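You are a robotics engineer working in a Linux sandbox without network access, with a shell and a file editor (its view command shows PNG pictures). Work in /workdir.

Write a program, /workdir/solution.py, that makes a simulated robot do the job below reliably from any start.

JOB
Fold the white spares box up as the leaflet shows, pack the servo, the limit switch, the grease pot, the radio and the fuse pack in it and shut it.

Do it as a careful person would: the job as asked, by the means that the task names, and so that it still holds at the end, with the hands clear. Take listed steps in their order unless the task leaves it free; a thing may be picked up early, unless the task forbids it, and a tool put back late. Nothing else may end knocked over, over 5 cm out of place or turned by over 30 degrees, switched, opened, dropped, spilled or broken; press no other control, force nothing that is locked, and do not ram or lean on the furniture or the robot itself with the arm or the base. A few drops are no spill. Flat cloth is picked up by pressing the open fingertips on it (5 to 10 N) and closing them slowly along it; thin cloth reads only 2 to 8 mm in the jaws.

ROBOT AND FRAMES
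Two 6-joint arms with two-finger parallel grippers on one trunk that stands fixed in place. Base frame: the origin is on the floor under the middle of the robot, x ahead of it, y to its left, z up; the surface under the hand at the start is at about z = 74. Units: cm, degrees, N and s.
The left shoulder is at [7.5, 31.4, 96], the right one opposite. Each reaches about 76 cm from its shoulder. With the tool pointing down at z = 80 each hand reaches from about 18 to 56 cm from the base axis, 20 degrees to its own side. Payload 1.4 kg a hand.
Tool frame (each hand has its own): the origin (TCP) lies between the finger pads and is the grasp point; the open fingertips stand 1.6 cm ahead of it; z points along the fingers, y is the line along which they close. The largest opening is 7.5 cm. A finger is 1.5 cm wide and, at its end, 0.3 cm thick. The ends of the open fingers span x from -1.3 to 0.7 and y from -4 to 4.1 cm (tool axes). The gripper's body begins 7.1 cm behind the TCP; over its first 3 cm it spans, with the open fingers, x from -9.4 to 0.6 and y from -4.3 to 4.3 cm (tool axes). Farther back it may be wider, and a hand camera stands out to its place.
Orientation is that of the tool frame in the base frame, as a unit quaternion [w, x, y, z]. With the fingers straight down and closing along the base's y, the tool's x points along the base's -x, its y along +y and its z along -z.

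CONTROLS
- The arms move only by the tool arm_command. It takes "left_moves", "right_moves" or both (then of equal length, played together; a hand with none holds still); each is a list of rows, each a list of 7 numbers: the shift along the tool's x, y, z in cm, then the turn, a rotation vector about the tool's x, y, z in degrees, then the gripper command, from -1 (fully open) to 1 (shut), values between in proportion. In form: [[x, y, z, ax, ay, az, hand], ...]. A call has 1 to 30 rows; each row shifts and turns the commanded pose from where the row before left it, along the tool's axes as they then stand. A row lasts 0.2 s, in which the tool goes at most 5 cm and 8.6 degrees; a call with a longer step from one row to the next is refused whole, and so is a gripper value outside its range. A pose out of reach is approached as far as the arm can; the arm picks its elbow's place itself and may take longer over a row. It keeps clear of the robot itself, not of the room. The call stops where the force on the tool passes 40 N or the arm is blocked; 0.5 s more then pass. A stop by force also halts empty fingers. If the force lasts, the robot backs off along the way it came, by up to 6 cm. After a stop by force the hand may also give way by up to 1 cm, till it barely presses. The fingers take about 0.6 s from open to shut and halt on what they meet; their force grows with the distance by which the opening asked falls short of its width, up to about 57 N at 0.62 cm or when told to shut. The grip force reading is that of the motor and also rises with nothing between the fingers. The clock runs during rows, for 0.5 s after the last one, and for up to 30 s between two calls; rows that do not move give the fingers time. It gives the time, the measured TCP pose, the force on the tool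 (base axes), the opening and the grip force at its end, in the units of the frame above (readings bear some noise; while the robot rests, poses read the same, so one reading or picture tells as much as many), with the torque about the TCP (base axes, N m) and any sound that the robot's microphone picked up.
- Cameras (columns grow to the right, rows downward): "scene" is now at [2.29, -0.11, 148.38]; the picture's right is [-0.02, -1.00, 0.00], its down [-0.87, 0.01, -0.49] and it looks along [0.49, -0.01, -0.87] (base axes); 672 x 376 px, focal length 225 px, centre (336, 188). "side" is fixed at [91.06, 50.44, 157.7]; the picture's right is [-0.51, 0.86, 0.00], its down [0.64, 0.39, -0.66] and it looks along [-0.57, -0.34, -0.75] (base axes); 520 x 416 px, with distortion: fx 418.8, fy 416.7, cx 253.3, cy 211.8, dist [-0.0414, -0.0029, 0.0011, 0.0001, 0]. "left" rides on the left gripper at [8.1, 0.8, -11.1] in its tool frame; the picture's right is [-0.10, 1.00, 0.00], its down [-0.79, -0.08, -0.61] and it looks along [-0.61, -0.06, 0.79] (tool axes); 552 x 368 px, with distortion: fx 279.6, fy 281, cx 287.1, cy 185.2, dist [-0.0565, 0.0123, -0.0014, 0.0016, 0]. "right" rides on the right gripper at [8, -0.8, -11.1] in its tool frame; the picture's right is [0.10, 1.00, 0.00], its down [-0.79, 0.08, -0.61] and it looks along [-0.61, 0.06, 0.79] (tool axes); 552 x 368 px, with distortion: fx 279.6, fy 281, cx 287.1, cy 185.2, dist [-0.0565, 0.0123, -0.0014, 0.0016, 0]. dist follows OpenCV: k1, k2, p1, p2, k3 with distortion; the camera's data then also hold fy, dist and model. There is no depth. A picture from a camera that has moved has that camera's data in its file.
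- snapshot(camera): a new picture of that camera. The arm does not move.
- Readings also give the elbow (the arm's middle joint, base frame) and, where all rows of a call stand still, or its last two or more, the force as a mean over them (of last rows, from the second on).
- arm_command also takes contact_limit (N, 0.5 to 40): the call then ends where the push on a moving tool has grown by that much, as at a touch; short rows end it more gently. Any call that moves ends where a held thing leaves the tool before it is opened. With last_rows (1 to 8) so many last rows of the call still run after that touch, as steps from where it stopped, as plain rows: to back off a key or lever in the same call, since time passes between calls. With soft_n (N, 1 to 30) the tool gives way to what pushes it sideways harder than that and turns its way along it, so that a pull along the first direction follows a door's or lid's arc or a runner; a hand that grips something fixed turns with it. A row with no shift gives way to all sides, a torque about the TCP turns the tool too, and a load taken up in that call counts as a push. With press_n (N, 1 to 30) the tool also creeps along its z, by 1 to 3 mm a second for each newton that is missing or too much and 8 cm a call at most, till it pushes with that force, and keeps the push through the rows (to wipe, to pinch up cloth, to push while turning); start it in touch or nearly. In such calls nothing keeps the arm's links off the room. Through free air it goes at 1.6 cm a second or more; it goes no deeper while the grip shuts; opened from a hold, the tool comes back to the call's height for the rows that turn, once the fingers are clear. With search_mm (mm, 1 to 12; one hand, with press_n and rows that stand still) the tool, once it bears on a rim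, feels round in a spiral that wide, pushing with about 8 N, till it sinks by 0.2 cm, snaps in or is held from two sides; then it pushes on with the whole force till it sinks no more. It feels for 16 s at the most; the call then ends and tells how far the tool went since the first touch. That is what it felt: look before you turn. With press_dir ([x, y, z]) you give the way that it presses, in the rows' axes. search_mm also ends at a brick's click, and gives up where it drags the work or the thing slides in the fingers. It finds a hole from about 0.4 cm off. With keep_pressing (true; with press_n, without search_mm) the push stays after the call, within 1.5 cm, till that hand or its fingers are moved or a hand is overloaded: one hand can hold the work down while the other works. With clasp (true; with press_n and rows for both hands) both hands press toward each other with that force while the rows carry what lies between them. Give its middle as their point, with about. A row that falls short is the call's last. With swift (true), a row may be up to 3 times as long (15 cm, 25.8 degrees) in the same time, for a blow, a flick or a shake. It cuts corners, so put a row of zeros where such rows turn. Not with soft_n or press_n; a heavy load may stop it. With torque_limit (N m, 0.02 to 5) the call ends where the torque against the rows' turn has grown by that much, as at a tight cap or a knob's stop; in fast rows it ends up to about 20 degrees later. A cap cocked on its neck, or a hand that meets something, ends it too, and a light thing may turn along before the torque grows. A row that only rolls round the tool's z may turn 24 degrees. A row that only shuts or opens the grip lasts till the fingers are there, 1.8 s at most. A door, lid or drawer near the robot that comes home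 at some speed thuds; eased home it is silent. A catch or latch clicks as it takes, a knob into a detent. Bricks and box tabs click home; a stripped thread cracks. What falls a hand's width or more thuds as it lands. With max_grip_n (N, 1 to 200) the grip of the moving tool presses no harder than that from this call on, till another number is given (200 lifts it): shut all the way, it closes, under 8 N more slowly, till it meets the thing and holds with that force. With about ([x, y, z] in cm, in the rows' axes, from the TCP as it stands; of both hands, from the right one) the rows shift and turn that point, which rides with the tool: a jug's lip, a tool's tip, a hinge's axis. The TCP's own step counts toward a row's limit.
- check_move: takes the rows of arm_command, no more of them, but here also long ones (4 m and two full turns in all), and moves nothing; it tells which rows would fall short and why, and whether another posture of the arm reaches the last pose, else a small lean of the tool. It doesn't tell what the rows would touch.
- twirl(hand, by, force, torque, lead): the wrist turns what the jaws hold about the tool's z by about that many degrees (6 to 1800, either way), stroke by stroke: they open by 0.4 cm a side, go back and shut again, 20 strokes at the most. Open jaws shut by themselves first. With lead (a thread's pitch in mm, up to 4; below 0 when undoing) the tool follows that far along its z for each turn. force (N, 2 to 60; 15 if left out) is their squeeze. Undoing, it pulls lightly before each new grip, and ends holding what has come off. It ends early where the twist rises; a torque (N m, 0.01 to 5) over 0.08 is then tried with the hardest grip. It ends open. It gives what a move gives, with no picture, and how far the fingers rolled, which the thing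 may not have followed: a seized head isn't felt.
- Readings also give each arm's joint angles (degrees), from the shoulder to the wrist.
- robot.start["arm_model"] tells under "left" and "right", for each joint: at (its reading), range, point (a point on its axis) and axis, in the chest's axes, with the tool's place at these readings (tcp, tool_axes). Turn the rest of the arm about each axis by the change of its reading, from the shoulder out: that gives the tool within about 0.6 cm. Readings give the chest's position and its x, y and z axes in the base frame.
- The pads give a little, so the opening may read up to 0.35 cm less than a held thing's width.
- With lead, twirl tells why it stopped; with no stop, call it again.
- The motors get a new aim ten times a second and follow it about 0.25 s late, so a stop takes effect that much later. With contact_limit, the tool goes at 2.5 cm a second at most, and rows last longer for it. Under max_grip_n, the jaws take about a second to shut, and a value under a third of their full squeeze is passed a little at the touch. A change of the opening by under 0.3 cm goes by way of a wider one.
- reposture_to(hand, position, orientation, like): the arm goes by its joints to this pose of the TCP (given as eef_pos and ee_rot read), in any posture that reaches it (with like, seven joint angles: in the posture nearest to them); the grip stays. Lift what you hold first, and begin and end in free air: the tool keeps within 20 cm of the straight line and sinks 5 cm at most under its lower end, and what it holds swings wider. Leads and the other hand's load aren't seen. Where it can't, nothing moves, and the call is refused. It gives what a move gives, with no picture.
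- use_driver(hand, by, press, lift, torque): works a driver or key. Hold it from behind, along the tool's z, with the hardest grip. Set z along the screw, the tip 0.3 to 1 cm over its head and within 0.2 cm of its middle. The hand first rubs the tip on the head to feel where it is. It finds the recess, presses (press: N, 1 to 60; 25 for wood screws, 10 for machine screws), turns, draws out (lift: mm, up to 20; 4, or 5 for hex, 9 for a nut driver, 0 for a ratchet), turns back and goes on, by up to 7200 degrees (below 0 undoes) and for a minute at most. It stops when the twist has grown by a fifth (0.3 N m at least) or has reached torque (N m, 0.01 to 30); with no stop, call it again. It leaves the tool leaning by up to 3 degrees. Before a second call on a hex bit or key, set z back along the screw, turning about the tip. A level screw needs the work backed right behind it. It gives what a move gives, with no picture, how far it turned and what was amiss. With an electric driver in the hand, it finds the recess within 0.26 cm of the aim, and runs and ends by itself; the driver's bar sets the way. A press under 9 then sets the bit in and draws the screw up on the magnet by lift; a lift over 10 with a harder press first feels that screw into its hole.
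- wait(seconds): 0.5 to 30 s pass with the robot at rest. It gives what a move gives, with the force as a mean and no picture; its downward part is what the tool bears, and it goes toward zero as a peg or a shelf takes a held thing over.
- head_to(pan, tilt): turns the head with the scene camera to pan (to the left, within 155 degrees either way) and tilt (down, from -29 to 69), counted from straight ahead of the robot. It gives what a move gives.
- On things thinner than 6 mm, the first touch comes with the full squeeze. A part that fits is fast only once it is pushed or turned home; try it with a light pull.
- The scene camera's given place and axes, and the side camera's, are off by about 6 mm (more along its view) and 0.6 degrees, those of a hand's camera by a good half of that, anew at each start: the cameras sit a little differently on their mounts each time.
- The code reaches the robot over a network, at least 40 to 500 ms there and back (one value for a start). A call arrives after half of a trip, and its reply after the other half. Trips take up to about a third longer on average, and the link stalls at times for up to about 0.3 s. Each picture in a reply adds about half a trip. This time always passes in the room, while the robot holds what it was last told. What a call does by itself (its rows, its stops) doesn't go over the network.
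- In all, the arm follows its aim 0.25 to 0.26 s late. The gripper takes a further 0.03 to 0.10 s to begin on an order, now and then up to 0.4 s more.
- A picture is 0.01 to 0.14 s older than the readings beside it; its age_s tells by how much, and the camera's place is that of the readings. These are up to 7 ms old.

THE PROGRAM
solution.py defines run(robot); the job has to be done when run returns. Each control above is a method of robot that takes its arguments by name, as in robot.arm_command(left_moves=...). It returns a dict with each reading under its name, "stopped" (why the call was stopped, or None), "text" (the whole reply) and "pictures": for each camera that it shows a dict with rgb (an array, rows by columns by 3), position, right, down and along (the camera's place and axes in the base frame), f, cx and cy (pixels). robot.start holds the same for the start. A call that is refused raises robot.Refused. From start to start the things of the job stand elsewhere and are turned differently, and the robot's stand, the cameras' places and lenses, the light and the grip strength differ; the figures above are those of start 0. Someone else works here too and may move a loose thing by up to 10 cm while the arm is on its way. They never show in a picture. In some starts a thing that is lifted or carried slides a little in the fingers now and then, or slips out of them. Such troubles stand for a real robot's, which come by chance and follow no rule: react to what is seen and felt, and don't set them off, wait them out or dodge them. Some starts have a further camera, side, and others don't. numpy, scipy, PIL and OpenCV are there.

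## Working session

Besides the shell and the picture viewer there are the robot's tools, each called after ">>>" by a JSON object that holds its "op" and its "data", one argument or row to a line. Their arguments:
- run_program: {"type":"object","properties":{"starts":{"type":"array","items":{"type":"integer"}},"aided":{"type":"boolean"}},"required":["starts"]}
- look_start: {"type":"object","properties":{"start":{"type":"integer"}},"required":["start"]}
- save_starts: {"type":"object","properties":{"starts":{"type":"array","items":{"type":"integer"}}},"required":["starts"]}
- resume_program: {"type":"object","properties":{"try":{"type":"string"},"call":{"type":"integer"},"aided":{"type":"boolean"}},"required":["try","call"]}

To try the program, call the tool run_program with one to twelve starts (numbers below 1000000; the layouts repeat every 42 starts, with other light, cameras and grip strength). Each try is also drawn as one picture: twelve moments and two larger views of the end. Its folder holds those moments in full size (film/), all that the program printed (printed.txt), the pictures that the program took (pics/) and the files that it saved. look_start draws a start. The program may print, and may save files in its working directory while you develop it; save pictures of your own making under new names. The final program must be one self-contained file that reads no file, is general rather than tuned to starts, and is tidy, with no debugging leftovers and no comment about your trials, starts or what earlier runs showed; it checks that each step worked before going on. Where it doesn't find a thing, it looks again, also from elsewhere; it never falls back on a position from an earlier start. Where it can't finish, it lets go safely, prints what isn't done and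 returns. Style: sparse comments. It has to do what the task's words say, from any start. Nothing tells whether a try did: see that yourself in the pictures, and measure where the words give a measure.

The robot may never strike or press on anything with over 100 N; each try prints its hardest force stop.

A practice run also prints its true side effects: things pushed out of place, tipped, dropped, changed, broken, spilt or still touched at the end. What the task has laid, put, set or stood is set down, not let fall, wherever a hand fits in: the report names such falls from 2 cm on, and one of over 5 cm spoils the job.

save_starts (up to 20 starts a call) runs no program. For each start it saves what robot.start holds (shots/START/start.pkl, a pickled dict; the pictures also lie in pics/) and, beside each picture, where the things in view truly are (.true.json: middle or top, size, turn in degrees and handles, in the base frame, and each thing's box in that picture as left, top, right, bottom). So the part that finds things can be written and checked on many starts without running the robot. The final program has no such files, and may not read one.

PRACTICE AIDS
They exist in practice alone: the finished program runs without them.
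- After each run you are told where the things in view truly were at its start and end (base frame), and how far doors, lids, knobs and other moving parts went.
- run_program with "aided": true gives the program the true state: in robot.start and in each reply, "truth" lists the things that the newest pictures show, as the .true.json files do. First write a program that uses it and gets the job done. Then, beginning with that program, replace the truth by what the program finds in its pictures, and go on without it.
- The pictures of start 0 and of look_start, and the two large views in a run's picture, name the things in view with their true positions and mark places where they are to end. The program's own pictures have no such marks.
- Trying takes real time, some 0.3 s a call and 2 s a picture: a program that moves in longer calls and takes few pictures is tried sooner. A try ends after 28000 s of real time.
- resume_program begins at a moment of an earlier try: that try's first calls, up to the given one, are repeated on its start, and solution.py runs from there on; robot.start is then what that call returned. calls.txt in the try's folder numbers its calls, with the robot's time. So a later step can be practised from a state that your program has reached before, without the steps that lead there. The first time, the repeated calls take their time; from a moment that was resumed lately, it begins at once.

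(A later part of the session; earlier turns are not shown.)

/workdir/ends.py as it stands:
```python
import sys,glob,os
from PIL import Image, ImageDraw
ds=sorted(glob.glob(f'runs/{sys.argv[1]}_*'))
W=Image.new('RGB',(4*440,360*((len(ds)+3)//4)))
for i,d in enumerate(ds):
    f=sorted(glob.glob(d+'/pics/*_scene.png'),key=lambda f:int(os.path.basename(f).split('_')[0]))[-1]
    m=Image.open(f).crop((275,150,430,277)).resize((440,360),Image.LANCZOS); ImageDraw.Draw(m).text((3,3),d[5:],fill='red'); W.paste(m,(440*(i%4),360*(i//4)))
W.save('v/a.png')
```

>>> {"op": "run_program", "data": {
  "starts": [1101,1103,1092,1093,1096,1099,1104,1105,1111,1115,1119,1123]
}}

```text
start 1101: the program ran to its end; ended at 2003 s after 1133 calls; force stops 1, the hardest at 40 N; side effects: none; picture: runs/087_start1101/film.png
truly, at the start (base frame, cm): white spares box middle [49.1, 7.4, 74.1], turned 33.0 degrees; servo middle [40.9, -19.5, 75.0], turned 22.0 degrees; white spares box inside top [49.0, 7.6, 74.3], turned 33.0 degrees; limit switch middle [74.2, -16.5, 74.9], turned -107.0 degrees; grease pot middle [52.0, -18.9, 75.2], turned 6.0 degrees; radio middle [41.2, 50.1, 75.0], turned 98.0 degrees; fuse pack middle [52.1, 48.2, 75.1], turned 29.0 degrees; white spares box left side middle [39.8, 1.4, 74.1], turned to 0.0 degrees (shut 90.0, open 0.0); white spares box left back ear middle [33.5, 11.1, 74.1], turned to 0.0 degrees (shut 90.0, open 0.0); white spares box left front ear middle [46.2, -8.4, 74.1], turned to -0.0 degrees (shut 90.0, open 0.0); white spares box lid flap middle [31.0, 35.5, 74.1], turned to 0.0 degrees (shut 90.0, open 0.0); white spares box left lid wing middle [28.1, 21.3, 74.1], turned to 0.0 degrees (shut 90.0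, open 0.0); white spares box back wall middle [42.8, 17.2, 74.1], turned to -0.0 degrees (shut 90.0, open 0.0); white spares box right lid wing middle [45.1, 32.3, 74.1], turned to 0.0 degrees (shut 90.0, open 0.0); white spares box front wall middle [55.4, -2.3, 74.1], turned to -0.0 degrees (shut 90.0, open 0.0); white spares box lid middle [36.7, 26.5, 74.1], turned to -0.0 degrees (shut 90.0, open 0.0)
truly, at the end (base frame, cm): white spares box middle [44.9, -6.6, 74.1], turned -3.0 degrees; servo middle [39.8, -10.3, 75.3], turned 87.0 degrees; white spares box inside top [44.9, -6.4, 74.3], turned -3.0 degrees; limit switch middle [50.0, -11.5, 75.2], turned -92.0 degrees; grease pot middle [45.3, -7.7, 75.5], turned 69.0 degrees; radio middle [48.8, -1.5, 75.3], turned -3.0 degrees; fuse pack middle [40.1, -2.0, 75.4], turned -93.0 degrees; gear motor middle [43.0, -49.5, 75.9], turned -90.0 degrees; battery cell middle [43.5, -43.0, 75.7], turned -90.0 degrees; battery cell middle [43.5, -37.5, 75.7], turned -90.0 degrees; line sensor middle [44.0, -31.5, 75.8], turned -90.0 degrees; parts board middle [48.5, -41.5, 75.0], turned -90.0 degrees; rover wheel middle [54.0, -50.5, 77.6], turned -172.0 degrees; long spacer middle [55.0, -35.6, 76.3], turned -90.0 degrees; rover chassis middle [53.5, -66.0, 78.6], turned -90.0 degrees; long spacer middle [55.0, -31.4, 76.3], turned -90.0 degrees
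truly, parts that move: white spares box left side turns from 90 (shut) to 0 (open) degrees: 0 at the start, 0 to 129.2 on the way, 89.3 at the end; white spares box left back ear turns from 90 (shut) to 0 (open) degrees: 0 at the start, 0 to 157.2 on the way, 90.3 at the end; white spares box left front ear turns from 90 (shut) to 0 (open) degrees: -0 at the start, -0 to 141 on the way, 89.6 at the end; white spares box lid flap turns from 90 (shut) to 0 (open) degrees: 0 at the start, 0 to 123 on the way, 86.9 at the end; white spares box left lid wing turns from 90 (shut) to 0 (open) degrees: 0 at the start, 0 to 153.1 on the way, 85.1 at the end; white spares box back wall turns from 90 (shut) to 0 (open) degrees: -0 at the start, -9.9 to 90.5 on the way, 88.2 at the end; white spares box right lid wing turns from 90 (shut) to 0 (open) degrees: 0 at the start, -0.6 to 159.8 on the way, 93.4 at the end; white spares box front wall turns from 90 (shut) to 0 (open) degrees: -0 at the start, -0.2 to 92.3 on the way, 89.4 at the end
The box is folded, packed and shut.

start 1103: the program ran to its end; ended at 1893 s after 1033 calls; force stops 0; side effects: none; picture: runs/087_start1103/film.png
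truly, at the start (base frame, cm): white spares box middle [50.7, 5.8, 74.1], turned 16.0 degrees; servo middle [71.1, -10.7, 75.0], turned -27.0 degrees; white spares box inside top [50.7, 6.0, 74.3], turned 16.0 degrees; limit switch middle [61.6, -18.4, 74.9], turned -178.0 degrees; grease pot middle [68.4, -19.6, 75.2], turned -144.0 degrees; radio middle [47.7, 48.2, 75.0], turned 109.0 degrees; fuse pack middle [59.1, 56.4, 75.1], turned -46.0 degrees; white spares box left lid wing middle [34.6, 25.1, 74.1], turned to 0.0 degrees (shut 90.0, open 0.0); white spares box left back ear middle [36.8, 13.8, 74.1], turned to 0.0 degrees (shut 90.0, open 0.0); white spares box lid middle [44.4, 27.6, 74.1], turned to -0.0 degrees (shut 90.0, open 0.0); white spares box back wall middle [47.5, 17.0, 74.1], turned to -0.0 degrees (shut 90.0, open 0.0); white spares box lid flap middle [41.5, 37.9, 74.1], turned to 0.0 degrees (shut 90.0, open 0.0); white spares box left side middle [40.0, 2.7, 74.1], turned to 0.0 degrees (shut 90.0, open 0.0); battery cell middle [48.5, -43.0, 75.7], turned -90.0 degrees; gear motor middle [48.0, -49.5, 75.9], turned -90.0 degrees; battery cell middle [48.5, -37.5, 75.7], turned -90.0 degrees
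truly, at the end (base frame, cm): white spares box middle [49.1, 0.5, 74.1], turned 16.0 degrees; servo middle [46.5, -4.6, 75.3], turned 16.0 degrees; white spares box inside top [49.1, 0.7, 74.3], turned 16.0 degrees; limit switch middle [54.7, -2.7, 75.2], turned -164.0 degrees; grease pot middle [49.5, 0.9, 75.5], turned 137.0 degrees; radio middle [43.6, 1.1, 75.3], turned -73.0 degrees; fuse pack middle [52.6, 6.1, 75.4], turned -75.0 degrees; gear motor middle [48.0, -49.5, 75.9], turned -90.0 degrees; battery cell middle [48.5, -43.0, 75.7], turned -90.0 degrees; battery cell middle [48.5, -37.5, 75.7], turned -90.0 degrees; line sensor middle [49.0, -31.5, 75.8], turned -90.0 degrees; parts board middle [53.5, -41.5, 75.0], turned -90.0 degrees; rover wheel middle [59.0, -50.5, 77.6], turned -172.0 degrees; long spacer middle [60.0, -44.0, 76.3], turned -90.0 degrees; long spacer middle [60.0, -39.8, 76.3], turned -90.0 degrees; long spacer middle [60.0, -35.6, 76.3], turned -90.0 degrees
truly, parts that move: white spares box left lid wing turns from 90 (shut) to 0 (open) degrees: 0 at the start, 0 to 157.6 on the way, 87.9 at the end; white spares box left back ear turns from 90 (shut) to 0 (open) degrees: 0 at the start, -1.5 to 157 on the way, 90.6 at the end; white spares box lid turns from 90 (shut) to 0 (open) degrees: -0 at the start, -1.4 to 93.5 on the way, 93.5 at the end; white spares box back wall turns from 90 (shut) to 0 (open) degrees: -0 at the start, -2.8 to 90.5 on the way, 88.4 at the end; white spares box lid flap turns from 90 (shut) to 0 (open) degrees: 0 at the start, 0 to 122.2 on the way, 86.4 at the end; white spares box left side turns from 90 (shut) to 0 (open) degrees: 0 at the start, 0 to 135.1 on the way, 89.3 at the end; white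 spares box right lid wing turns from 90 (shut) to 0 (open) degrees: 0 at the start, 0 to 159.5 on the way, 94.7 at the end; white spares box right back ear turns from 90 (shut) to 0 (open) degrees: 0 at the start, -0.1 to 154.8 on the way, 90.5 at the end
The box is folded, packed and shut.

start 1092: the program ran to its end; ended at 1753 s after 1002 calls; force stops 1, the hardest at 40 N; side effects: none; picture: runs/087_start1092/film.png
truly, at the start (base frame, cm): white spares box middle [38.1, 9.9, 74.1], turned 18.0 degrees; servo middle [26.2, -19.6, 75.0], turned 72.0 degrees; white spares box inside top [38.1, 10.1, 74.3], turned 18.0 degrees; limit switch middle [40.3, -20.5, 74.9], turned 91.0 degrees; grease pot middle [49.9, -22.8, 75.2], turned -59.0 degrees; radio middle [55.7, 29.5, 75.0], turned -58.0 degrees; fuse pack middle [47.1, 51.4, 75.1], turned 119.0 degrees; battery cell middle [33.5, -42.5, 75.7], turned -90.0 degrees; battery cell middle [33.5, -48.0, 75.7], turned -90.0 degrees; line sensor middle [34.0, -36.5, 75.8], turned -90.0 degrees; white spares box lid flap middle [27.8, 41.7, 74.1], turned to 0.0 degrees (shut 90.0, open 0.0); gear motor middle [33.0, -54.5, 75.9], turned -90.0 degrees; parts board middle [38.5, -46.5, 75.0], turned -90.0 degrees; long spacer middle [45.0, -44.8, 76.3], turned -90.0 degrees; long spacer middle [45.0, -40.6, 76.3], turned -90.0 degrees; long spacer middle [45.0, -49.0, 76.3], turned -90.0 degrees
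truly, at the end (base frame, cm): white spares box middle [36.7, -2.2, 74.1], turned -5.0 degrees; servo middle [31.9, -6.0, 75.3], turned -6.0 degrees; white spares box inside top [36.8, -2.0, 74.3], turned -5.0 degrees; limit switch middle [40.8, -7.6, 75.2], turned 175.0 degrees; grease pot middle [37.3, -2.8, 75.5], turned -124.0 degrees; radio middle [42.1, 0.7, 75.3], turned 85.0 degrees; fuse pack middle [32.1, 2.5, 75.4], turned -94.0 degrees; battery cell middle [33.5, -48.0, 75.7], turned -90.0 degrees; gear motor middle [33.0, -54.5, 75.9], turned -90.0 degrees; battery cell middle [33.5, -42.5, 75.7], turned -90.0 degrees; line sensor middle [34.0, -36.5, 75.8], turned -90.0 degrees; parts board middle [38.5, -46.5, 75.0], turned -90.0 degrees; rover wheel middle [44.0, -55.5, 77.6], turned -172.0 degrees; long spacer middle [45.0, -49.0, 76.3], turned -90.0 degrees; long spacer middle [45.0, -44.8, 76.3], turned -90.0 degrees; long spacer middle [45.0, -40.6, 76.3], turned -90.0 degrees
truly, parts that move: white spares box lid flap turns from 90 (shut) to 0 (open) degrees: 0 at the start, 0 to 120.3 on the way, 86.6 at the end; white spares box lid turns from 90 (shut) to 0 (open) degrees: 0 at the start, -1.6 to 93.2 on the way, 93.2 at the end; white spares box right back ear turns from 90 (shut) to 0 (open) degrees: 0 at the start, 0 to 157.5 on the way, 90 at the end; white spares box right lid wing turns from 90 (shut) to 0 (open) degrees: 0 at the start, 0 to 159 on the way, 93.3 at the end; white spares box back wall turns from 90 (shut) to 0 (open) degrees: -0 at the start, -5.7 to 90.5 on the way, 88 at the end; white spares box right side turns from 90 (shut) to 0 (open) degrees: 0 at the start, 0 to 130.4 on the way, 89.3 at the end; white spares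 box left lid wing turns from 90 (shut) to 0 (open) degrees: 0 at the start, 0 to 156.9 on the way, 92.5 at the end; white spares box left back ear turns from 90 (shut) to 0 (open) degrees: 0 at the start, 0 to 158 on the way, 90 at the end
The box is folded, packed and shut.

start 1093: the program ran to its end; ended at 1974 s after 1087 calls; force stops 0; side effects: none; picture: runs/087_start1093/film.png
truly, at the start (base frame, cm): white spares box middle [41.6, 3.8, 74.1], turned -12.0 degrees; servo middle [41.1, -24.3, 75.0], turned 126.0 degrees; white spares box inside top [41.6, 4.0, 74.3], turned -12.0 degrees; limit switch middle [26.6, -27.6, 74.9], turned -97.0 degrees; grease pot middle [56.8, -26.8, 75.2], turned 94.0 degrees; radio middle [45.0, 46.7, 75.0], turned 26.0 degrees; fuse pack middle [27.1, 35.1, 75.1], turned -24.0 degrees; battery cell middle [33.5, -53.0, 75.7], turned -90.0 degrees; battery cell middle [33.5, -47.5, 75.7], turned -90.0 degrees; gear motor middle [33.0, -59.5, 75.9], turned -90.0 degrees; parts board middle [38.5, -51.5, 75.0], turned -90.0 degrees; line sensor middle [34.0, -41.5, 75.8], turned -90.0 degrees; white spares box left side middle [30.7, 6.1, 74.1], turned to 0.0 degrees (shut 90.0, open 0.0); long spacer middle [45.0, -49.8, 76.3], turned -90.0 degrees; long spacer middle [45.0, -54.0, 76.3], turned -90.0 degrees; white spares box left back ear middle [33.1, 17.4, 74.1], turned to 0.0 degrees (shut 90.0, open 0.0)
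truly, at the end (base frame, cm): white spares box middle [38.7, -6.6, 74.1], turned -7.0 degrees; servo middle [42.5, -11.3, 75.3], turned -97.0 degrees; white spares box inside top [38.7, -6.4, 74.3], turned -7.0 degrees; limit switch middle [33.3, -10.8, 75.2], turned -97.0 degrees; grease pot middle [38.4, -7.3, 75.5], turned 173.0 degrees; radio middle [34.1, -3.5, 75.3], turned -96.0 degrees; fuse pack middle [43.1, -1.6, 75.4], turned 173.0 degrees; battery cell middle [33.5, -47.5, 75.7], turned -90.0 degrees; battery cell middle [33.5, -53.0, 75.7], turned -90.0 degrees; line sensor middle [34.0, -41.5, 75.8], turned -90.0 degrees; gear motor middle [33.0, -59.5, 75.9], turned -90.0 degrees; parts board middle [38.5, -51.5, 75.0], turned -90.0 degrees; long spacer middle [45.0, -45.6, 76.3], turned -90.0 degrees; long spacer middle [45.0, -49.8, 76.3], turned -90.0 degrees; long spacer middle [45.0, -41.4, 76.3], turned -90.0 degrees; long spacer middle [45.0, -54.0, 76.3], turned -90.0 degrees
truly, parts that move: white spares box left side turns from 90 (shut) to 0 (open) degrees: 0 at the start, 0 to 128.8 on the way, 89.5 at the end; white spares box left back ear turns from 90 (shut) to 0 (open) degrees: 0 at the start, 0 to 157.2 on the way, 89.5 at the end; white spares box back wall turns from 90 (shut) to 0 (open) degrees: -0 at the start, -4 to 90.5 on the way, 88.1 at the end; white spares box right back ear turns from 90 (shut) to 0 (open) degrees: 0 at the start, 0 to 155.9 on the way, 89.5 at the end; white spares box lid turns from 90 (shut) to 0 (open) degrees: 0 at the start, -1.4 to 92.8 on the way, 92.8 at the end; white spares box right lid wing turns from 90 (shut) to 0 (open) degrees: 0 at the start, 0 to 158.7 on the way, 93.4 at the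 end; white spares box right side turns from 90 (shut) to 0 (open) degrees: 0 at the start, 0 to 130 on the way, 89.5 at the end; white spares box left lid wing turns from 90 (shut) to 0 (open) degrees: 0 at the start, 0 to 153.2 on the way, 87.5 at the end
The box is folded, packed and shut.

start 1096: the program ran to its end; ended at 1744 s after 984 calls; force stops 0; side effects: none; picture: runs/087_start1096/film.png
truly, at the start (base frame, cm): white spares box middle [45.7, 11.8, 74.1], turned -12.0 degrees; servo middle [37.8, -12.6, 75.0], turned -4.0 degrees; white spares box inside top [45.7, 12.0, 74.3], turned -12.0 degrees; limit switch middle [58.1, -15.7, 74.9], turned -176.0 degrees; grease pot middle [44.9, -14.2, 75.2], turned -95.0 degrees; radio middle [40.2, 50.7, 75.0], turned 61.0 degrees; fuse pack middle [66.1, 46.5, 75.1], turned -115.0 degrees; gear motor middle [43.0, -49.5, 75.9], turned -90.0 degrees; battery cell middle [43.5, -43.0, 75.7], turned -90.0 degrees; battery cell middle [43.5, -37.5, 75.7], turned -90.0 degrees; parts board middle [48.5, -41.5, 75.0], turned -90.0 degrees; line sensor middle [44.0, -31.5, 75.8], turned -90.0 degrees; rover wheel middle [54.0, -50.5, 77.6], turned -172.0 degrees; long spacer middle [55.0, -44.0, 76.3], turned -90.0 degrees; long spacer middle [55.0, -39.8, 76.3], turned -90.0 degrees; long spacer middle [55.0, -35.6, 76.3], turned -90.0 degrees
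truly, at the end (base frame, cm): white spares box middle [43.6, -0.5, 74.1], turned 11.0 degrees; servo middle [40.3, -5.2, 75.3], turned -76.0 degrees; white spares box inside top [43.6, -0.3, 74.3], turned 11.0 degrees; limit switch middle [49.2, -4.4, 75.2], turned -169.0 degrees; grease pot middle [44.3, -0.8, 75.5], turned -53.0 degrees; radio middle [40.6, 4.2, 75.3], turned 11.0 degrees; fuse pack middle [47.3, 4.6, 75.4], turned 103.0 degrees; gear motor middle [43.0, -49.5, 75.9], turned -90.0 degrees; battery cell middle [43.5, -43.0, 75.7], turned -90.0 degrees; battery cell middle [43.5, -37.5, 75.7], turned -90.0 degrees; line sensor middle [44.0, -31.5, 75.8], turned -90.0 degrees; parts board middle [48.5, -41.5, 75.0], turned -90.0 degrees; rover wheel middle [54.0, -50.5, 77.6], turned -172.0 degrees; long spacer middle [55.0, -44.0, 76.3], turned -90.0 degrees; long spacer middle [55.0, -39.8, 76.3], turned -90.0 degrees; long spacer middle [55.0, -35.6, 76.3], turned -90.0 degrees
truly, parts that move: white spares box left lid wing turns from 90 (shut) to 0 (open) degrees: 0 at the start, 0 to 160.5 on the way, 94.3 at the end; white spares box left back ear turns from 90 (shut) to 0 (open) degrees: 0 at the start, 0 to 157.6 on the way, 89.4 at the end; white spares box lid flap turns from 90 (shut) to 0 (open) degrees: 0 at the start, 0 to 124.9 on the way, 87.2 at the end; white spares box lid turns from 90 (shut) to 0 (open) degrees: 0 at the start, -1.5 to 92.4 on the way, 92.4 at the end; white spares box right lid wing turns from 90 (shut) to 0 (open) degrees: 0 at the start, 0 to 161.6 on the way, 95.5 at the end; white spares box back wall turns from 90 (shut) to 0 (open) degrees: -0 at the start, -9.3 to 90.5 on the way, 87.4 at the end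; white spares box right back ear turns from 90 (shut) to 0 (open) degrees: 0 at the start, -0.1 to 152.3 on the way, 89.4 at the end; white spares box right side turns from 90 (shut) to 0 (open) degrees: 0 at the start, 0 to 131.3 on the way, 89.1 at the end
The box is folded, packed and shut.

start 1099: the program ran to its end; ended at 1758 s after 922 calls; force stops 0; side effects: none; picture: runs/087_start1099/film.png
truly, at the start (base frame, cm): white spares box middle [46.0, 3.2, 74.1], turned 23.0 degrees; servo middle [42.2, -24.1, 75.0], turned 16.0 degrees; white spares box inside top [45.9, 3.4, 74.3], turned 23.0 degrees; limit switch middle [49.8, -24.2, 74.9], turned -43.0 degrees; grease pot middle [63.5, -23.5, 75.2], turned -46.0 degrees; radio middle [39.2, 47.9, 75.0], turned 8.0 degrees; fuse pack middle [61.1, 45.5, 75.1], turned -174.0 degrees; battery cell middle [38.5, -42.5, 75.7], turned -90.0 degrees; battery cell middle [38.5, -48.0, 75.7], turned -90.0 degrees; line sensor middle [39.0, -36.5, 75.8], turned -90.0 degrees; gear motor middle [38.0, -54.5, 75.9], turned -90.0 degrees; parts board middle [43.5, -46.5, 75.0], turned -90.0 degrees; white spares box lid flap middle [33.1, 34.0, 74.1], turned to 0.0 degrees (shut 90.0, open 0.0); long spacer middle [50.0, -44.8, 76.3], turned -90.0 degrees; long spacer middle [50.0, -40.6, 76.3], turned -90.0 degrees; long spacer middle [50.0, -49.0, 76.3], turned -90.0 degrees
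truly, at the end (base frame, cm): white spares box middle [37.3, -5.4, 74.1], turned -1.0 degrees; servo middle [32.7, -9.7, 75.3], turned -4.0 degrees; white spares box inside top [37.3, -5.2, 74.3], turned -1.0 degrees; limit switch middle [41.6, -9.8, 75.2], turned -2.0 degrees; grease pot middle [38.2, -6.1, 75.5], turned -61.0 degrees; radio middle [32.2, -3.3, 75.3], turned -91.0 degrees; fuse pack middle [42.3, -1.0, 75.4], turned 89.0 degrees; battery cell middle [38.5, -48.0, 75.7], turned -90.0 degrees; gear motor middle [38.0, -54.5, 75.9], turned -90.0 degrees; battery cell middle [38.5, -42.5, 75.7], turned -90.0 degrees; line sensor middle [39.0, -36.5, 75.8], turned -90.0 degrees; parts board middle [43.5, -46.5, 75.0], turned -90.0 degrees; rover wheel middle [49.0, -55.5, 77.6], turned -172.0 degrees; long spacer middle [50.0, -49.0, 76.3], turned -90.0 degrees; long spacer middle [50.0, -44.8, 76.3], turned -90.0 degrees; long spacer middle [50.0, -40.6, 76.3], turned -90.0 degrees
truly, parts that move: white spares box lid flap turns from 90 (shut) to 0 (open) degrees: 0 at the start, 0 to 124.7 on the way, 86.3 at the end; white spares box right back ear turns from 90 (shut) to 0 (open) degrees: 0 at the start, 0 to 154.2 on the way, 90.6 at the end; white spares box back wall turns from 90 (shut) to 0 (open) degrees: -0 at the start, -2.1 to 90.5 on the way, 88.3 at the end; white spares box right side turns from 90 (shut) to 0 (open) degrees: 0 at the start, 0 to 129.4 on the way, 89.1 at the end; white spares box right lid wing turns from 90 (shut) to 0 (open) degrees: 0 at the start, 0 to 159 on the way, 94 at the end; white spares box lid turns from 90 (shut) to 0 (open) degrees: 0 at the start, -1.3 to 93.6 on the way, 93.6 at the end; white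 spares box left back ear turns from 90 (shut) to 0 (open) degrees: 0 at the start, -0.2 to 157.6 on the way, 90.6 at the end; white spares box right front ear turns from 90 (shut) to 0 (open) degrees: -0 at the start, -0 to 140.5 on the way, 89.6 at the end
The box is folded, packed and shut.

start 1104: the program ran to its end; ended at 1768 s after 965 calls; force stops 0; side effects: none; picture: runs/087_start1104/film.png
truly, at the start (base frame, cm): white spares box middle [49.3, -11.6, 74.1], turned -6.0 degrees; servo middle [36.6, -36.2, 75.0], turned -65.0 degrees; white spares box inside top [49.4, -11.4, 74.3], turned -6.0 degrees; limit switch middle [47.7, -38.8, 74.9], turned -93.0 degrees; grease pot middle [53.9, -39.6, 75.2], turned 90.0 degrees; radio middle [33.4, 24.6, 75.0], turned 140.0 degrees; fuse pack middle [58.5, 31.8, 75.1], turned 79.0 degrees; white spares box left back ear middle [39.4, 1.1, 74.1], turned to 0.0 degrees (shut 90.0, open 0.0); white spares box left lid wing middle [41.6, 12.4, 74.1], turned to 0.0 degrees (shut 90.0, open 0.0); white spares box left side middle [38.3, -10.5, 74.1], turned to 0.0 degrees (shut 90.0, open 0.0); white spares box left front ear middle [37.1, -22.2, 74.1], turned to -0.0 degrees (shut 90.0, open 0.0); white spares box back wall middle [50.5, 0.0, 74.1], turned to -0.0 degrees (shut 90.0, open 0.0); white spares box lid middle [51.6, 11.1, 74.1], turned to 0.0 degrees (shut 90.0, open 0.0); white spares box wall top middle [47.9, -25.9, 74.1], turned to -0.0 degrees (shut 90.0, open 0.0); white spares box inner wall middle [47.6, -28.6, 74.1], turned to 0.0 degrees (shut 90.0, open 0.0); white spares box front wall middle [48.2, -23.1, 74.1], turned to -0.0 degrees (shut 90.0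, open 0.0)
truly, at the end (base frame, cm): white spares box middle [38.5, -9.2, 74.1], turned -11.0 degrees; servo middle [41.9, -14.0, 75.3], turned 78.0 degrees; white spares box inside top [38.5, -9.0, 74.3], turned -11.0 degrees; limit switch middle [33.5, -12.9, 75.2], turned -99.0 degrees; grease pot middle [38.0, -9.9, 75.5], turned -9.0 degrees; radio middle [34.2, -4.7, 75.3], turned 80.0 degrees; fuse pack middle [44.1, -6.3, 75.4], turned -100.0 degrees; line sensor middle [39.0, -51.5, 75.8], turned -90.0 degrees; battery cell middle [38.5, -57.5, 75.7], turned -90.0 degrees; battery cell middle [38.5, -63.0, 75.7], turned -90.0 degrees; parts board middle [43.5, -61.5, 75.0], turned -90.0 degrees; gear motor middle [38.0, -69.5, 75.9], turned -90.0 degrees; long spacer middle [50.0, -51.4, 76.3], turned -90.0 degrees; long spacer middle [50.0, -55.6, 76.3], turned -90.0 degrees; long spacer middle [50.0, -59.8, 76.3], turned -90.0 degrees; long spacer middle [50.0, -64.0, 76.3], turned -90.0 degrees
truly, parts that move: white spares box left back ear turns from 90 (shut) to 0 (open) degrees: 0 at the start, 0 to 156.9 on the way, 90.5 at the end; white spares box left lid wing turns from 90 (shut) to 0 (open) degrees: 0 at the start, 0 to 153.5 on the way, 87.2 at the end; white spares box left side turns from 90 (shut) to 0 (open) degrees: 0 at the start, 0 to 130.9 on the way, 89.1 at the end; white spares box left front ear turns from 90 (shut) to 0 (open) degrees: -0 at the start, -0.1 to 141.5 on the way, 89.6 at the end; white spares box back wall turns from 90 (shut) to 0 (open) degrees: -0 at the start, -0.7 to 90.5 on the way, 88.3 at the end; white spares box lid turns from 90 (shut) to 0 (open) degrees: 0 at the start, -1.5 to 92.4 on the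 way, 92.4 at the end; white spares box wall top turns from 90 (shut) to 0 (open) degrees: -0 at the start, -1.6 to 89 on the way, 86.9 at the end; white spares box inner wall turns from 90 (shut) to 0 (open) degrees: 0 at the start, 0 to 126.5 on the way, 92.3 at the end
The box is folded, packed and shut.

start 1105: the program ran to its end; ended at 1618 s after 920 calls; force stops 1, the hardest at 40 N; side effects: none; picture: runs/087_start1105/film.png
truly, at the start (base frame, cm): white spares box middle [41.7, 1.6, 74.1], turned 18.0 degrees; servo middle [62.0, -21.9, 75.0], turned 0.0 degrees; white spares box inside top [41.7, 1.7, 74.3], turned 18.0 degrees; limit switch middle [46.9, -24.3, 74.9], turned -113.0 degrees; grease pot middle [27.3, -25.5, 75.2], turned -82.0 degrees; radio middle [28.4, 48.6, 75.0], turned -118.0 degrees; fuse pack middle [50.2, 37.4, 75.1], turned 163.0 degrees; white spares box left front ear middle [34.8, -13.0, 74.1], turned to -0.0 degrees (shut 90.0, open 0.0); white spares box left side middle [31.2, -1.8, 74.1], turned to 0.0 degrees (shut 90.0, open 0.0); white spares box front wall middle [45.3, -9.5, 74.1], turned to -0.0 degrees (shut 90.0, open 0.0); white spares box wall top middle [46.1, -12.2, 74.1], turned to -0.0 degrees (shut 90.0, open 0.0); white spares box inner wall middle [47.0, -14.8, 74.1], turned to 0.0 degrees (shut 90.0, open 0.0); white spares box left back ear middle [27.6, 9.2, 74.1], turned to 0.0 degrees (shut 90.0, open 0.0); white spares box lid flap middle [31.6, 33.3, 74.1], turned to 0.0 degrees (shut 90.0, open 0.0); white spares box back wall middle [38.2, 12.6, 74.1], turned to -0.0 degrees (shut 90.0, open 0.0); white spares box right front ear middle [55.9, -6.2, 74.1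], turned to -0.0 degrees (shut 90.0, open 0.0)
truly, at the end (base frame, cm): white spares box middle [40.0, -5.7, 74.1], turned 2.0 degrees; servo middle [36.3, -10.2, 75.3], turned 1.0 degrees; white spares box inside top [40.0, -5.5, 74.3], turned 2.0 degrees; limit switch middle [44.7, -9.6, 75.2], turned 2.0 degrees; grease pot middle [40.1, -5.6, 75.5], turned -95.0 degrees; radio middle [34.9, -2.1, 75.3], turned 92.0 degrees; fuse pack middle [44.7, -1.2, 75.4], turned 93.0 degrees; battery cell middle [33.5, -48.0, 75.7], turned -90.0 degrees; gear motor middle [33.0, -54.5, 75.9], turned -90.0 degrees; battery cell middle [33.5, -42.5, 75.7], turned -90.0 degrees; line sensor middle [34.0, -36.5, 75.8], turned -90.0 degrees; parts board middle [38.5, -46.5, 75.0], turned -90.0 degrees; rover wheel middle [44.0, -55.5, 77.6], turned -172.0 degrees; long spacer middle [45.0, -49.0, 76.3], turned -90.0 degrees; long spacer middle [45.0, -44.8, 76.3], turned -90.0 degrees; long spacer middle [45.0, -40.6, 76.3], turned -90.0 degrees
truly, parts that move: white spares box left front ear turns from 90 (shut) to 0 (open) degrees: -0 at the start, -0.1 to 141 on the way, 89.6 at the end; white spares box left side turns from 90 (shut) to 0 (open) degrees: 0 at the start, 0 to 131.4 on the way, 89.3 at the end; white spares box front wall turns from 90 (shut) to 0 (open) degrees: -0 at the start, -0.2 to 93.2 on the way, 89.4 at the end; white spares box wall top turns from 90 (shut) to 0 (open) degrees: -0 at the start, -1.8 to 91.7 on the way, 89.2 at the end; white spares box inner wall turns from 90 (shut) to 0 (open) degrees: 0 at the start, 0 to 130.8 on the way, 90 at the end; white spares box left back ear turns from 90 (shut) to 0 (open) degrees: 0 at the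 start, -0.3 to 157 on the way, 89.8 at the end; white spares box lid flap turns from 90 (shut) to 0 (open) degrees: 0 at the start, 0 to 124.9 on the way, 86.5 at the end; white spares box back wall turns from 90 (shut) to 0 (open) degrees: -0 at the start, -2.7 to 90.5 on the way, 87.8 at the end
The box is folded, packed and shut.

start 1111: the program ran to its end; ended at 1751 s after 1011 calls; force stops 0; side effects: none; picture: runs/087_start1111/film.png
truly, at the start (base frame, cm): white spares box middle [47.0, 9.5, 74.1], turned -1.0 degrees; servo middle [36.1, -19.3, 75.0], turned 0.0 degrees; white spares box inside top [47.0, 9.7, 74.3], turned -1.0 degrees; limit switch middle [58.5, -13.5, 74.9], turned 25.0 degrees; grease pot middle [35.8, -11.4, 75.2], turned 160.0 degrees; radio middle [32.3, 56.2, 75.0], turned 52.0 degrees; fuse pack middle [32.1, 42.3, 75.1], turned 21.0 degrees; battery cell middle [38.5, -43.0, 75.7], turned -90.0 degrees; battery cell middle [38.5, -37.5, 75.7], turned -90.0 degrees; white spares box left lid wing middle [37.3, 32.7, 74.1], turned to 0.0 degrees (shut 90.0, open 0.0); white spares box left back ear middle [36.1, 21.3, 74.1], turned to 0.0 degrees (shut 90.0, open 0.0); gear motor middle [38.0, -49.5, 75.9], turned -90.0 degrees; line sensor middle [39.0, -31.5, 75.8], turned -90.0 degrees; parts board middle [43.5, -41.5, 75.0], turned -90.0 degrees; white spares box lid middle [47.4, 32.2, 74.1], turned to 0.0 degrees (shut 90.0, open 0.0); white spares box back wall middle [47.2, 21.1, 74.1], turned to -0.0 degrees (shut 90.0, open 0.0)
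truly, at the end (base frame, cm): white spares box middle [38.3, 0.7, 74.1], turned -5.0 degrees; servo middle [33.4, -3.1, 75.3], turned 82.0 degrees; white spares box inside top [38.3, 0.9, 74.3], turned -5.0 degrees; limit switch middle [42.4, -4.2, 75.2], turned 82.0 degrees; grease pot middle [38.3, 0.2, 75.5], turned 54.0 degrees; radio middle [43.7, 2.7, 75.3], turned -95.0 degrees; fuse pack middle [33.9, 5.8, 75.4], turned -96.0 degrees; gear motor middle [38.0, -49.5, 75.9], turned -90.0 degrees; battery cell middle [38.5, -43.0, 75.7], turned -90.0 degrees; battery cell middle [38.5, -37.5, 75.7], turned -90.0 degrees; parts board middle [43.5, -41.5, 75.0], turned -90.0 degrees; line sensor middle [39.0, -31.5, 75.8], turned -90.0 degrees; rover wheel middle [49.0, -50.5, 77.6], turned -172.0 degrees; long spacer middle [50.0, -44.0, 76.3], turned -90.0 degrees; long spacer middle [50.0, -39.8, 76.3], turned -90.0 degrees; long spacer middle [50.0, -35.6, 76.3], turned -90.0 degrees
truly, parts that move: white spares box left lid wing turns from 90 (shut) to 0 (open) degrees: 0 at the start, 0 to 157.7 on the way, 93.1 at the end; white spares box left back ear turns from 90 (shut) to 0 (open) degrees: 0 at the start, 0 to 156.9 on the way, 89.4 at the end; white spares box lid turns from 90 (shut) to 0 (open) degrees: 0 at the start, -1.9 to 93.9 on the way, 93.9 at the end; white spares box back wall turns from 90 (shut) to 0 (open) degrees: -0 at the start, -5.2 to 90.5 on the way, 87.5 at the end; white spares box lid flap turns from 90 (shut) to 0 (open) degrees: 0 at the start, 0 to 126.6 on the way, 85.8 at the end; white spares box left side turns from 90 (shut) to 0 (open) degrees: 0 at the start, 0 to 129.5 on the way, 89.5 at the end; white spares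 box right lid wing turns from 90 (shut) to 0 (open) degrees: 0 at the start, 0 to 157.4 on the way, 92.3 at the end; white spares box right back ear turns from 90 (shut) to 0 (open) degrees: 0 at the start, -0.2 to 156.8 on the way, 89.4 at the end
The box is folded, packed and shut.

start 1115: the program ran to its end; ended at 1760 s after 885 calls; force stops 0; side effects: none; picture: runs/087_start1115/film.png
truly, at the start (base frame, cm): white spares box middle [46.5, 1.9, 74.1], turned 17.0 degrees; servo middle [67.3, -18.6, 75.0], turned 46.0 degrees; white spares box inside top [46.4, 2.0, 74.3], turned 17.0 degrees; limit switch middle [53.9, -30.4, 74.9], turned 16.0 degrees; grease pot middle [41.8, -24.3, 75.2], turned -112.0 degrees; radio middle [37.3, 46.6, 75.0], turned -127.0 degrees; fuse pack middle [50.5, 40.0, 75.1], turned 21.0 degrees; battery cell middle [38.5, -53.0, 75.7], turned -90.0 degrees; battery cell middle [38.5, -47.5, 75.7], turned -90.0 degrees; gear motor middle [38.0, -59.5, 75.9], turned -90.0 degrees; white spares box left lid wing middle [30.1, 21.0, 74.1], turned to 0.0 degrees (shut 90.0, open 0.0); line sensor middle [39.0, -41.5, 75.8], turned -90.0 degrees; white spares box lid middle [39.9, 23.6, 74.1], turned to 0.0 degrees (shut 90.0, open 0.0); parts board middle [43.5, -51.5, 75.0], turned -90.0 degrees; white spares box left back ear middle [32.5, 9.7, 74.1], turned to 0.0 degrees (shut 90.0, open 0.0); white spares box back wall middle [43.1, 13.0, 74.1], turned to -0.0 degrees (shut 90.0, open 0.0)
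truly, at the end (base frame, cm): white spares box middle [36.4, -6.4, 74.2], turned 1.0 degrees; servo middle [67.3, -18.6, 75.0], turned 46.0 degrees; white spares box inside top [36.4, -6.2, 74.3], turned 1.0 degrees; limit switch middle [53.9, -30.4, 74.9], turned 16.0 degrees; grease pot middle [41.8, -24.3, 75.2], turned -112.0 degrees; radio middle [37.3, 46.6, 75.0], turned -127.0 degrees; fuse pack middle [50.5, 40.0, 75.1], turned 21.0 degrees; battery cell middle [38.5, -47.5, 75.7], turned -90.0 degrees; battery cell middle [38.5, -53.0, 75.7], turned -90.0 degrees; line sensor middle [39.0, -41.5, 75.8], turned -90.0 degrees; gear motor middle [38.0, -59.5, 75.9], turned -90.0 degrees; parts board middle [43.5, -51.5, 75.0], turned -90.0 degrees; long spacer middle [50.0, -45.6, 76.3], turned -90.0 degrees; long spacer middle [50.0, -49.8, 76.3], turned -90.0 degrees; long spacer middle [50.0, -41.4, 76.3], turned -90.0 degrees; long spacer middle [50.0, -54.0, 76.3], turned -90.0 degrees
truly, parts that move: white spares box left lid wing turns from 90 (shut) to 0 (open) degrees: 0 at the start, -0.2 to 159.3 on the way, 94.6 at the end; white spares box lid turns from 90 (shut) to 0 (open) degrees: 0 at the start, -0.4 to 2 on the way, 0 at the end; white spares box left back ear turns from 90 (shut) to 0 (open) degrees: 0 at the start, -0.2 to 157.3 on the way, 90.4 at the end; white spares box back wall turns from 90 (shut) to 0 (open) degrees: -0 at the start, -2.1 to 5.2 on the way, -0 at the end; white spares box lid flap turns from 90 (shut) to 0 (open) degrees: 0 at the start, 0 to 124.2 on the way, 72.3 at the end; white spares box right back ear turns from 90 (shut) to 0 (open) degrees: 0 at the start, 0 to 152.9 on the way, 88.1 at the end;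 white spares box right lid wing turns from 90 (shut) to 0 (open) degrees: 0 at the start, 0 to 157.7 on the way, 93.2 at the end; white spares box right side turns from 90 (shut) to 0 (open) degrees: 0 at the start, 0 to 129.1 on the way, 89.1 at the end
Setback: the servo could not be packed.
Setback: the servo could not be packed.
Setback: the servo could not be packed.
Setback: the servo could not be packed.
Not done: pack the parts; raise the back wall; shut the lid

start 1119: the program ran to its end; ended at 1839 s after 903 calls; force stops 0; side effects: none; picture: runs/087_start1119/film.png
truly, at the start (base frame, cm): white spares box middle [46.0, 4.6, 74.1], turned -11.0 degrees; servo middle [39.8, -22.5, 75.0], turned 46.0 degrees; white spares box inside top [46.0, 4.8, 74.3], turned -11.0 degrees; limit switch middle [68.5, -18.6, 74.9], turned -12.0 degrees; grease pot middle [52.2, -20.7, 75.2], turned 38.0 degrees; radio middle [61.8, 49.9, 75.0], turned -7.0 degrees; fuse pack middle [39.3, 49.4, 75.1], turned 57.0 degrees; battery cell middle [43.5, -42.5, 75.7], turned -90.0 degrees; battery cell middle [43.5, -48.0, 75.7], turned -90.0 degrees; line sensor middle [44.0, -36.5, 75.8], turned -90.0 degrees; white spares box left back ear middle [37.4, 18.2, 74.1], turned to 0.0 degrees (shut 90.0, open 0.0); gear motor middle [43.0, -54.5, 75.9], turned -90.0 degrees; white spares box left side middle [35.1, 6.8, 74.1], turned to 0.0 degrees (shut 90.0, open 0.0); white spares box left lid wing middle [40.6, 29.2, 74.1], turned to 0.0 degrees (shut 90.0, open 0.0); parts board middle [48.5, -46.5, 75.0], turned -90.0 degrees; white spares box back wall middle [48.3, 16.0, 74.1], turned to -0.0 degrees (shut 90.0, open 0.0)
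truly, at the end (base frame, cm): white spares box middle [40.6, 0.2, 74.1], turned -1.0 degrees; servo middle [36.0, -4.2, 75.3], turned 0.0 degrees; white spares box inside top [40.6, 0.3, 74.3], turned -1.0 degrees; limit switch middle [44.8, -4.5, 75.2], turned 89.0 degrees; grease pot middle [41.0, 0.2, 75.5], turned -167.0 degrees; radio middle [35.5, 2.4, 75.3], turned -90.0 degrees; fuse pack middle [45.5, 4.7, 75.4], turned -89.0 degrees; battery cell middle [43.5, -48.0, 75.7], turned -90.0 degrees; gear motor middle [43.0, -54.5, 75.9], turned -90.0 degrees; battery cell middle [43.5, -42.5, 75.7], turned -90.0 degrees; line sensor middle [44.0, -36.5, 75.8], turned -90.0 degrees; parts board middle [48.5, -46.5, 75.0], turned -90.0 degrees; rover wheel middle [54.0, -55.5, 77.6], turned -172.0 degrees; long spacer middle [55.0, -49.0, 76.3], turned -90.0 degrees; long spacer middle [55.0, -44.8, 76.3], turned -90.0 degrees; long spacer middle [55.0, -40.6, 76.3], turned -90.0 degrees
truly, parts that move: white spares box left back ear turns from 90 (shut) to 0 (open) degrees: 0 at the start, 0 to 157.2 on the way, 89.5 at the end; white spares box left side turns from 90 (shut) to 0 (open) degrees: 0 at the start, 0 to 129.1 on the way, 89.7 at the end; white spares box left lid wing turns from 90 (shut) to 0 (open) degrees: 0 at the start, 0 to 153.1 on the way, 89.9 at the end; white spares box back wall turns from 90 (shut) to 0 (open) degrees: -0 at the start, -1.4 to 90.5 on the way, 87.5 at the end; white spares box lid turns from 90 (shut) to 0 (open) degrees: 0 at the start, -1.4 to 93.8 on the way, 93.8 at the end; white spares box right back ear turns from 90 (shut) to 0 (open) degrees: 0 at the start, -0.1 to 151.8 on the way, 89.4 at the end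; white spares box right lid wing turns from 90 (shut) to 0 (open) degrees: 0 at the start, 0 to 158.8 on the way, 93.7 at the end; white spares box lid flap turns from 90 (shut) to 0 (open) degrees: 0 at the start, 0 to 123.3 on the way, 85.9 at the end
The box is folded, packed and shut.

start 1123: the program ran to its end; ended at 1709 s after 904 calls; force stops 1, the hardest at 40 N; side effects: none; picture: runs/087_start1123/film.png
truly, at the start (base frame, cm): white spares box middle [46.7, 15.3, 74.1], turned 36.0 degrees; servo middle [48.2, -12.5, 75.0], turned -33.0 degrees; white spares box inside top [46.6, 15.5, 74.3], turned 36.0 degrees; limit switch middle [68.6, -13.4, 74.9], turned -123.0 degrees; grease pot middle [37.8, -15.9, 75.2], turned 88.0 degrees; radio middle [41.1, 61.8, 75.0], turned 59.0 degrees; fuse pack middle [53.6, 49.7, 75.1], turned -144.0 degrees; battery cell middle [43.5, -37.5, 75.7], turned -90.0 degrees; battery cell middle [43.5, -43.0, 75.7], turned -90.0 degrees; gear motor middle [43.0, -49.5, 75.9], turned -90.0 degrees; line sensor middle [44.0, -31.5, 75.8], turned -90.0 degrees; white spares box left back ear middle [31.0, 18.3, 74.1], turned to 0.0 degrees (shut 90.0, open 0.0); parts board middle [48.5, -41.5, 75.0], turned -90.0 degrees; white spares box left lid wing middle [25.1, 28.1, 74.1], turned to 0.0 degrees (shut 90.0, open 0.0); white spares box back wall middle [40.0, 24.8, 74.1], turned to -0.0 degrees (shut 90.0, open 0.0); white spares box left side middle [37.7, 8.9, 74.1], turned to 0.0 degrees (shut 90.0, open 0.0)
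truly, at the end (base frame, cm): white spares box middle [40.5, -1.5, 74.1], turned 8.0 degrees; servo middle [36.8, -6.4, 75.3], turned 7.0 degrees; white spares box inside top [40.5, -1.4, 74.3], turned 8.0 degrees; limit switch middle [46.0, -5.3, 75.2], turned -82.0 degrees; grease pot middle [41.0, -1.4, 75.5], turned -174.0 degrees; radio middle [35.2, 0.0, 75.3], turned -82.0 degrees; fuse pack middle [44.6, 3.3, 75.4], turned 98.0 degrees; gear motor middle [43.0, -49.5, 75.9], turned -90.0 degrees; battery cell middle [43.5, -43.0, 75.7], turned -90.0 degrees; battery cell middle [43.5, -37.5, 75.7], turned -90.0 degrees; line sensor middle [44.0, -31.5, 75.8], turned -90.0 degrees; parts board middle [48.5, -41.5, 75.0], turned -90.0 degrees; rover wheel middle [54.0, -50.5, 77.6], turned -172.0 degrees; long spacer middle [55.0, -44.0, 76.3], turned -90.0 degrees; long spacer middle [55.0, -35.6, 76.3], turned -90.0 degrees; rover chassis middle [53.5, -66.0, 78.6], turned -90.0 degrees
truly, parts that move: white spares box left back ear turns from 90 (shut) to 0 (open) degrees: 0 at the start, 0 to 153.7 on the way, 89.6 at the end; white spares box left lid wing turns from 90 (shut) to 0 (open) degrees: 0 at the start, 0 to 161.4 on the way, 94.8 at the end; white spares box back wall turns from 90 (shut) to 0 (open) degrees: -0 at the start, -6.7 to 90.5 on the way, 87.6 at the end; white spares box left side turns from 90 (shut) to 0 (open) degrees: 0 at the start, 0 to 131.5 on the way, 89.1 at the end; white spares box lid flap turns from 90 (shut) to 0 (open) degrees: 0 at the start, 0 to 103.9 on the way, 85.7 at the end; white spares box lid turns from 90 (shut) to 0 (open) degrees: -0 at the start, -1.5 to 94 on the way, 94 at the end; white spares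 box right lid wing turns from 90 (shut) to 0 (open) degrees: 0 at the start, 0 to 161.5 on the way, 95.6 at the end; white spares box right back ear turns from 90 (shut) to 0 (open) degrees: 0 at the start, -0.4 to 153.8 on the way, 89.6 at the end
The box is folded, packed and shut.
```

```bash
cd /workdir && cp solution.py old/solution_087.py && cp -r src old/src_087 && tail -230 runs/087_start1115/calls.txt | awk '{printf "%s:%s:%s ",$1,int($2),substr($4,1,3)}'; echo; ls runs/087_start1115/pics | grep png | sort -n | tail -70 | tr '\n' ' '; python3 ends.py 087; cp v/a.png v/ends.png
```

```text
656:1323:arm 657:1325:arm 658:1325:sna 659:1326:sna 660:1328:arm 661:1330:arm 662:1331:arm 663:1332:arm 664:1334:arm 665:1336:arm 666:1338:arm 667:1340:arm 668:1342:arm 669:1345:arm 670:1346:arm 671:1348:arm 672:1354:wai 673:1356:arm 674:1358:arm 675:1358:sna 676:1359:sna 677:1365:arm 678:1370:arm 679:1371:sna 680:1378:arm 681:1378:sna 682:1383:arm 683:1383:sna 684:1386:arm 685:1386:sna 686:1389:arm 687:1389:sna 688:1394:arm 689:1394:sna 690:1396:arm 691:1397:arm 692:1398:arm 693:1399:arm 694:1401:arm 695:1406:arm 696:1408:arm 697:1409:arm 698:1411:arm 699:1412:sna 700:1414:arm 701:1415:arm 702:1416:arm 703:1417:arm 704:1419:arm 705:1420:arm 706:1425:arm 707:1426:arm 708:1428:arm 709:1430:arm 710:1430:sna 711:1433:arm 712:1433:sna 713:1438:arm 714:1439:sna 715:1441:arm 716:1442:arm 717:1443:arm 718:1444:arm 719:1445:arm 720:1446:arm 721:1447:arm 722:1452:arm 723:1454:arm 724:1455:arm 725:1457:arm 726:1459:arm 727:1460:rep 728:1466:arm 729:1466:sna 730:1467:sna 731:1468:sna 732:1469:sna 733:1470:sna 734:1471:sna 735:1480:arm 736:1480:sna 737:1486:arm 738:1487:sna 739:1492:arm 740:1492:sna 741:1495:arm 742:1495:sna 743:1497:arm 744:1498:arm 745:1499:arm 746:1504:arm 747:1506:arm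 748:1507:arm 749:1509:arm 750:1510:sna 751:1511:arm 752:1512:arm 753:1513:arm 754:1515:arm 755:1516:arm 756:1517:arm 757:1518:arm 758:1519:arm 759:1524:arm 760:1526:arm 761:1527:arm 762:1529:arm 763:1530:sna 764:1534:arm 765:1534:sna 766:1536:arm 767:1537:arm 768:1538:arm 769:1540:arm 770:1545:arm 771:1546:arm 772:1548:arm 773:1550:arm 774:1550:sna 775:1553:arm 776:1553:sna 777:1558:arm 778:1558:sna 779:1560:arm 780:1561:arm 781:1562:arm 782:1563:arm 783:1565:arm 784:1566:arm 785:1567:arm 786:1571:arm 787:1573:arm 788:1575:arm 789:1576:arm 790:1578:arm 791:1579:rep 792:1585:arm 793:1586:sna 794:1586:sna 795:1587:sna 796:1588:sna 797:1589:sna 798:1590:sna 799:1599:arm 800:1600:sna 801:1605:arm 802:1606:sna 803:1610:arm 804:1610:sna 805:1613:arm 806:1613:sna 807:1616:arm 808:1617:sna 809:1620:arm 810:1620:sna 811:1623:arm 812:1623:sna 813:1628:arm 814:1628:sna 815:1630:arm 816:1631:arm 817:1633:arm 818:1634:arm 819:1635:arm 820:1636:arm 821:1641:arm 822:1642:arm 823:1644:arm 824:1646:arm 825:1646:sna 826:1648:arm 827:1649:arm 828:1650:arm 829:1652:arm 830:1653:arm 831:1658:arm 832:1659:arm 833:1661:arm 834:1663:arm 835:1663:sna 836:1665:arm 837:1666:arm 838:1667:arm 839:1668:arm 840:1670:arm 841:1671:arm 842:1672:arm 843:1673:arm 844:1678:arm 845:1680:arm 846:1681:arm 847:1683:arm 848:1685:arm 849:1686:rep 850:1691:arm 851:1692:sna 852:1692:sna 853:1694:sna 854:1695:sna 855:1696:sna 856:1697:sna 857:1705:arm 858:1705:sna 859:1711:arm 860:1711:sna 861:1716:arm 862:1716:sna 863:1719:arm 864:1719:sna 865:1721:arm 866:1722:arm 867:1727:arm 868:1729:arm 869:1730:arm 870:1732:arm 871:1733:sna 872:1736:arm 873:1736:sna 874:1739:arm 875:1739:sna 876:1742:arm 877:1742:sna 878:1745:arm 879:1745:sna 880:1748:arm 881:1748:sna 882:1750:arm 883:1753:arm 884:1754:rep 885:1759:arm 
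618_left.png 619_scene.png 641_left.png 642_scene.png 665_left.png 666_scene.png 682_left.png 683_scene.png 700_left.png 701_scene.png 717_left.png 718_scene.png 721_right.png 723_right.png 725_right.png 727_right.png 729_right.png 731_right.png 741_right.png 752_right.png 755_right.png 757_right.png 772_scene.png 773_scene.png 774_scene.png 775_scene.png 776_scene.png 777_scene.png 779_right.png 781_right.png 783_right.png 785_right.png 793_right.png 806_right.png 808_right.png 818_right.png 820_right.png 822_right.png 837_scene.png 838_scene.png 839_scene.png 840_scene.png 841_scene.png 842_scene.png 844_right.png 846_right.png 848_right.png 850_right.png 852_right.png 854_right.png 856_right.png 858_right.png 869_right.png 879_right.png 896_scene.png 897_scene.png 898_scene.png 899_scene.png 900_scene.png 901_scene.png 903_right.png 905_right.png 907_right.png 909_right.png 916_right.png 918_right.png 920_right.png 922_right.png 924_right.png 926_right.png 
```

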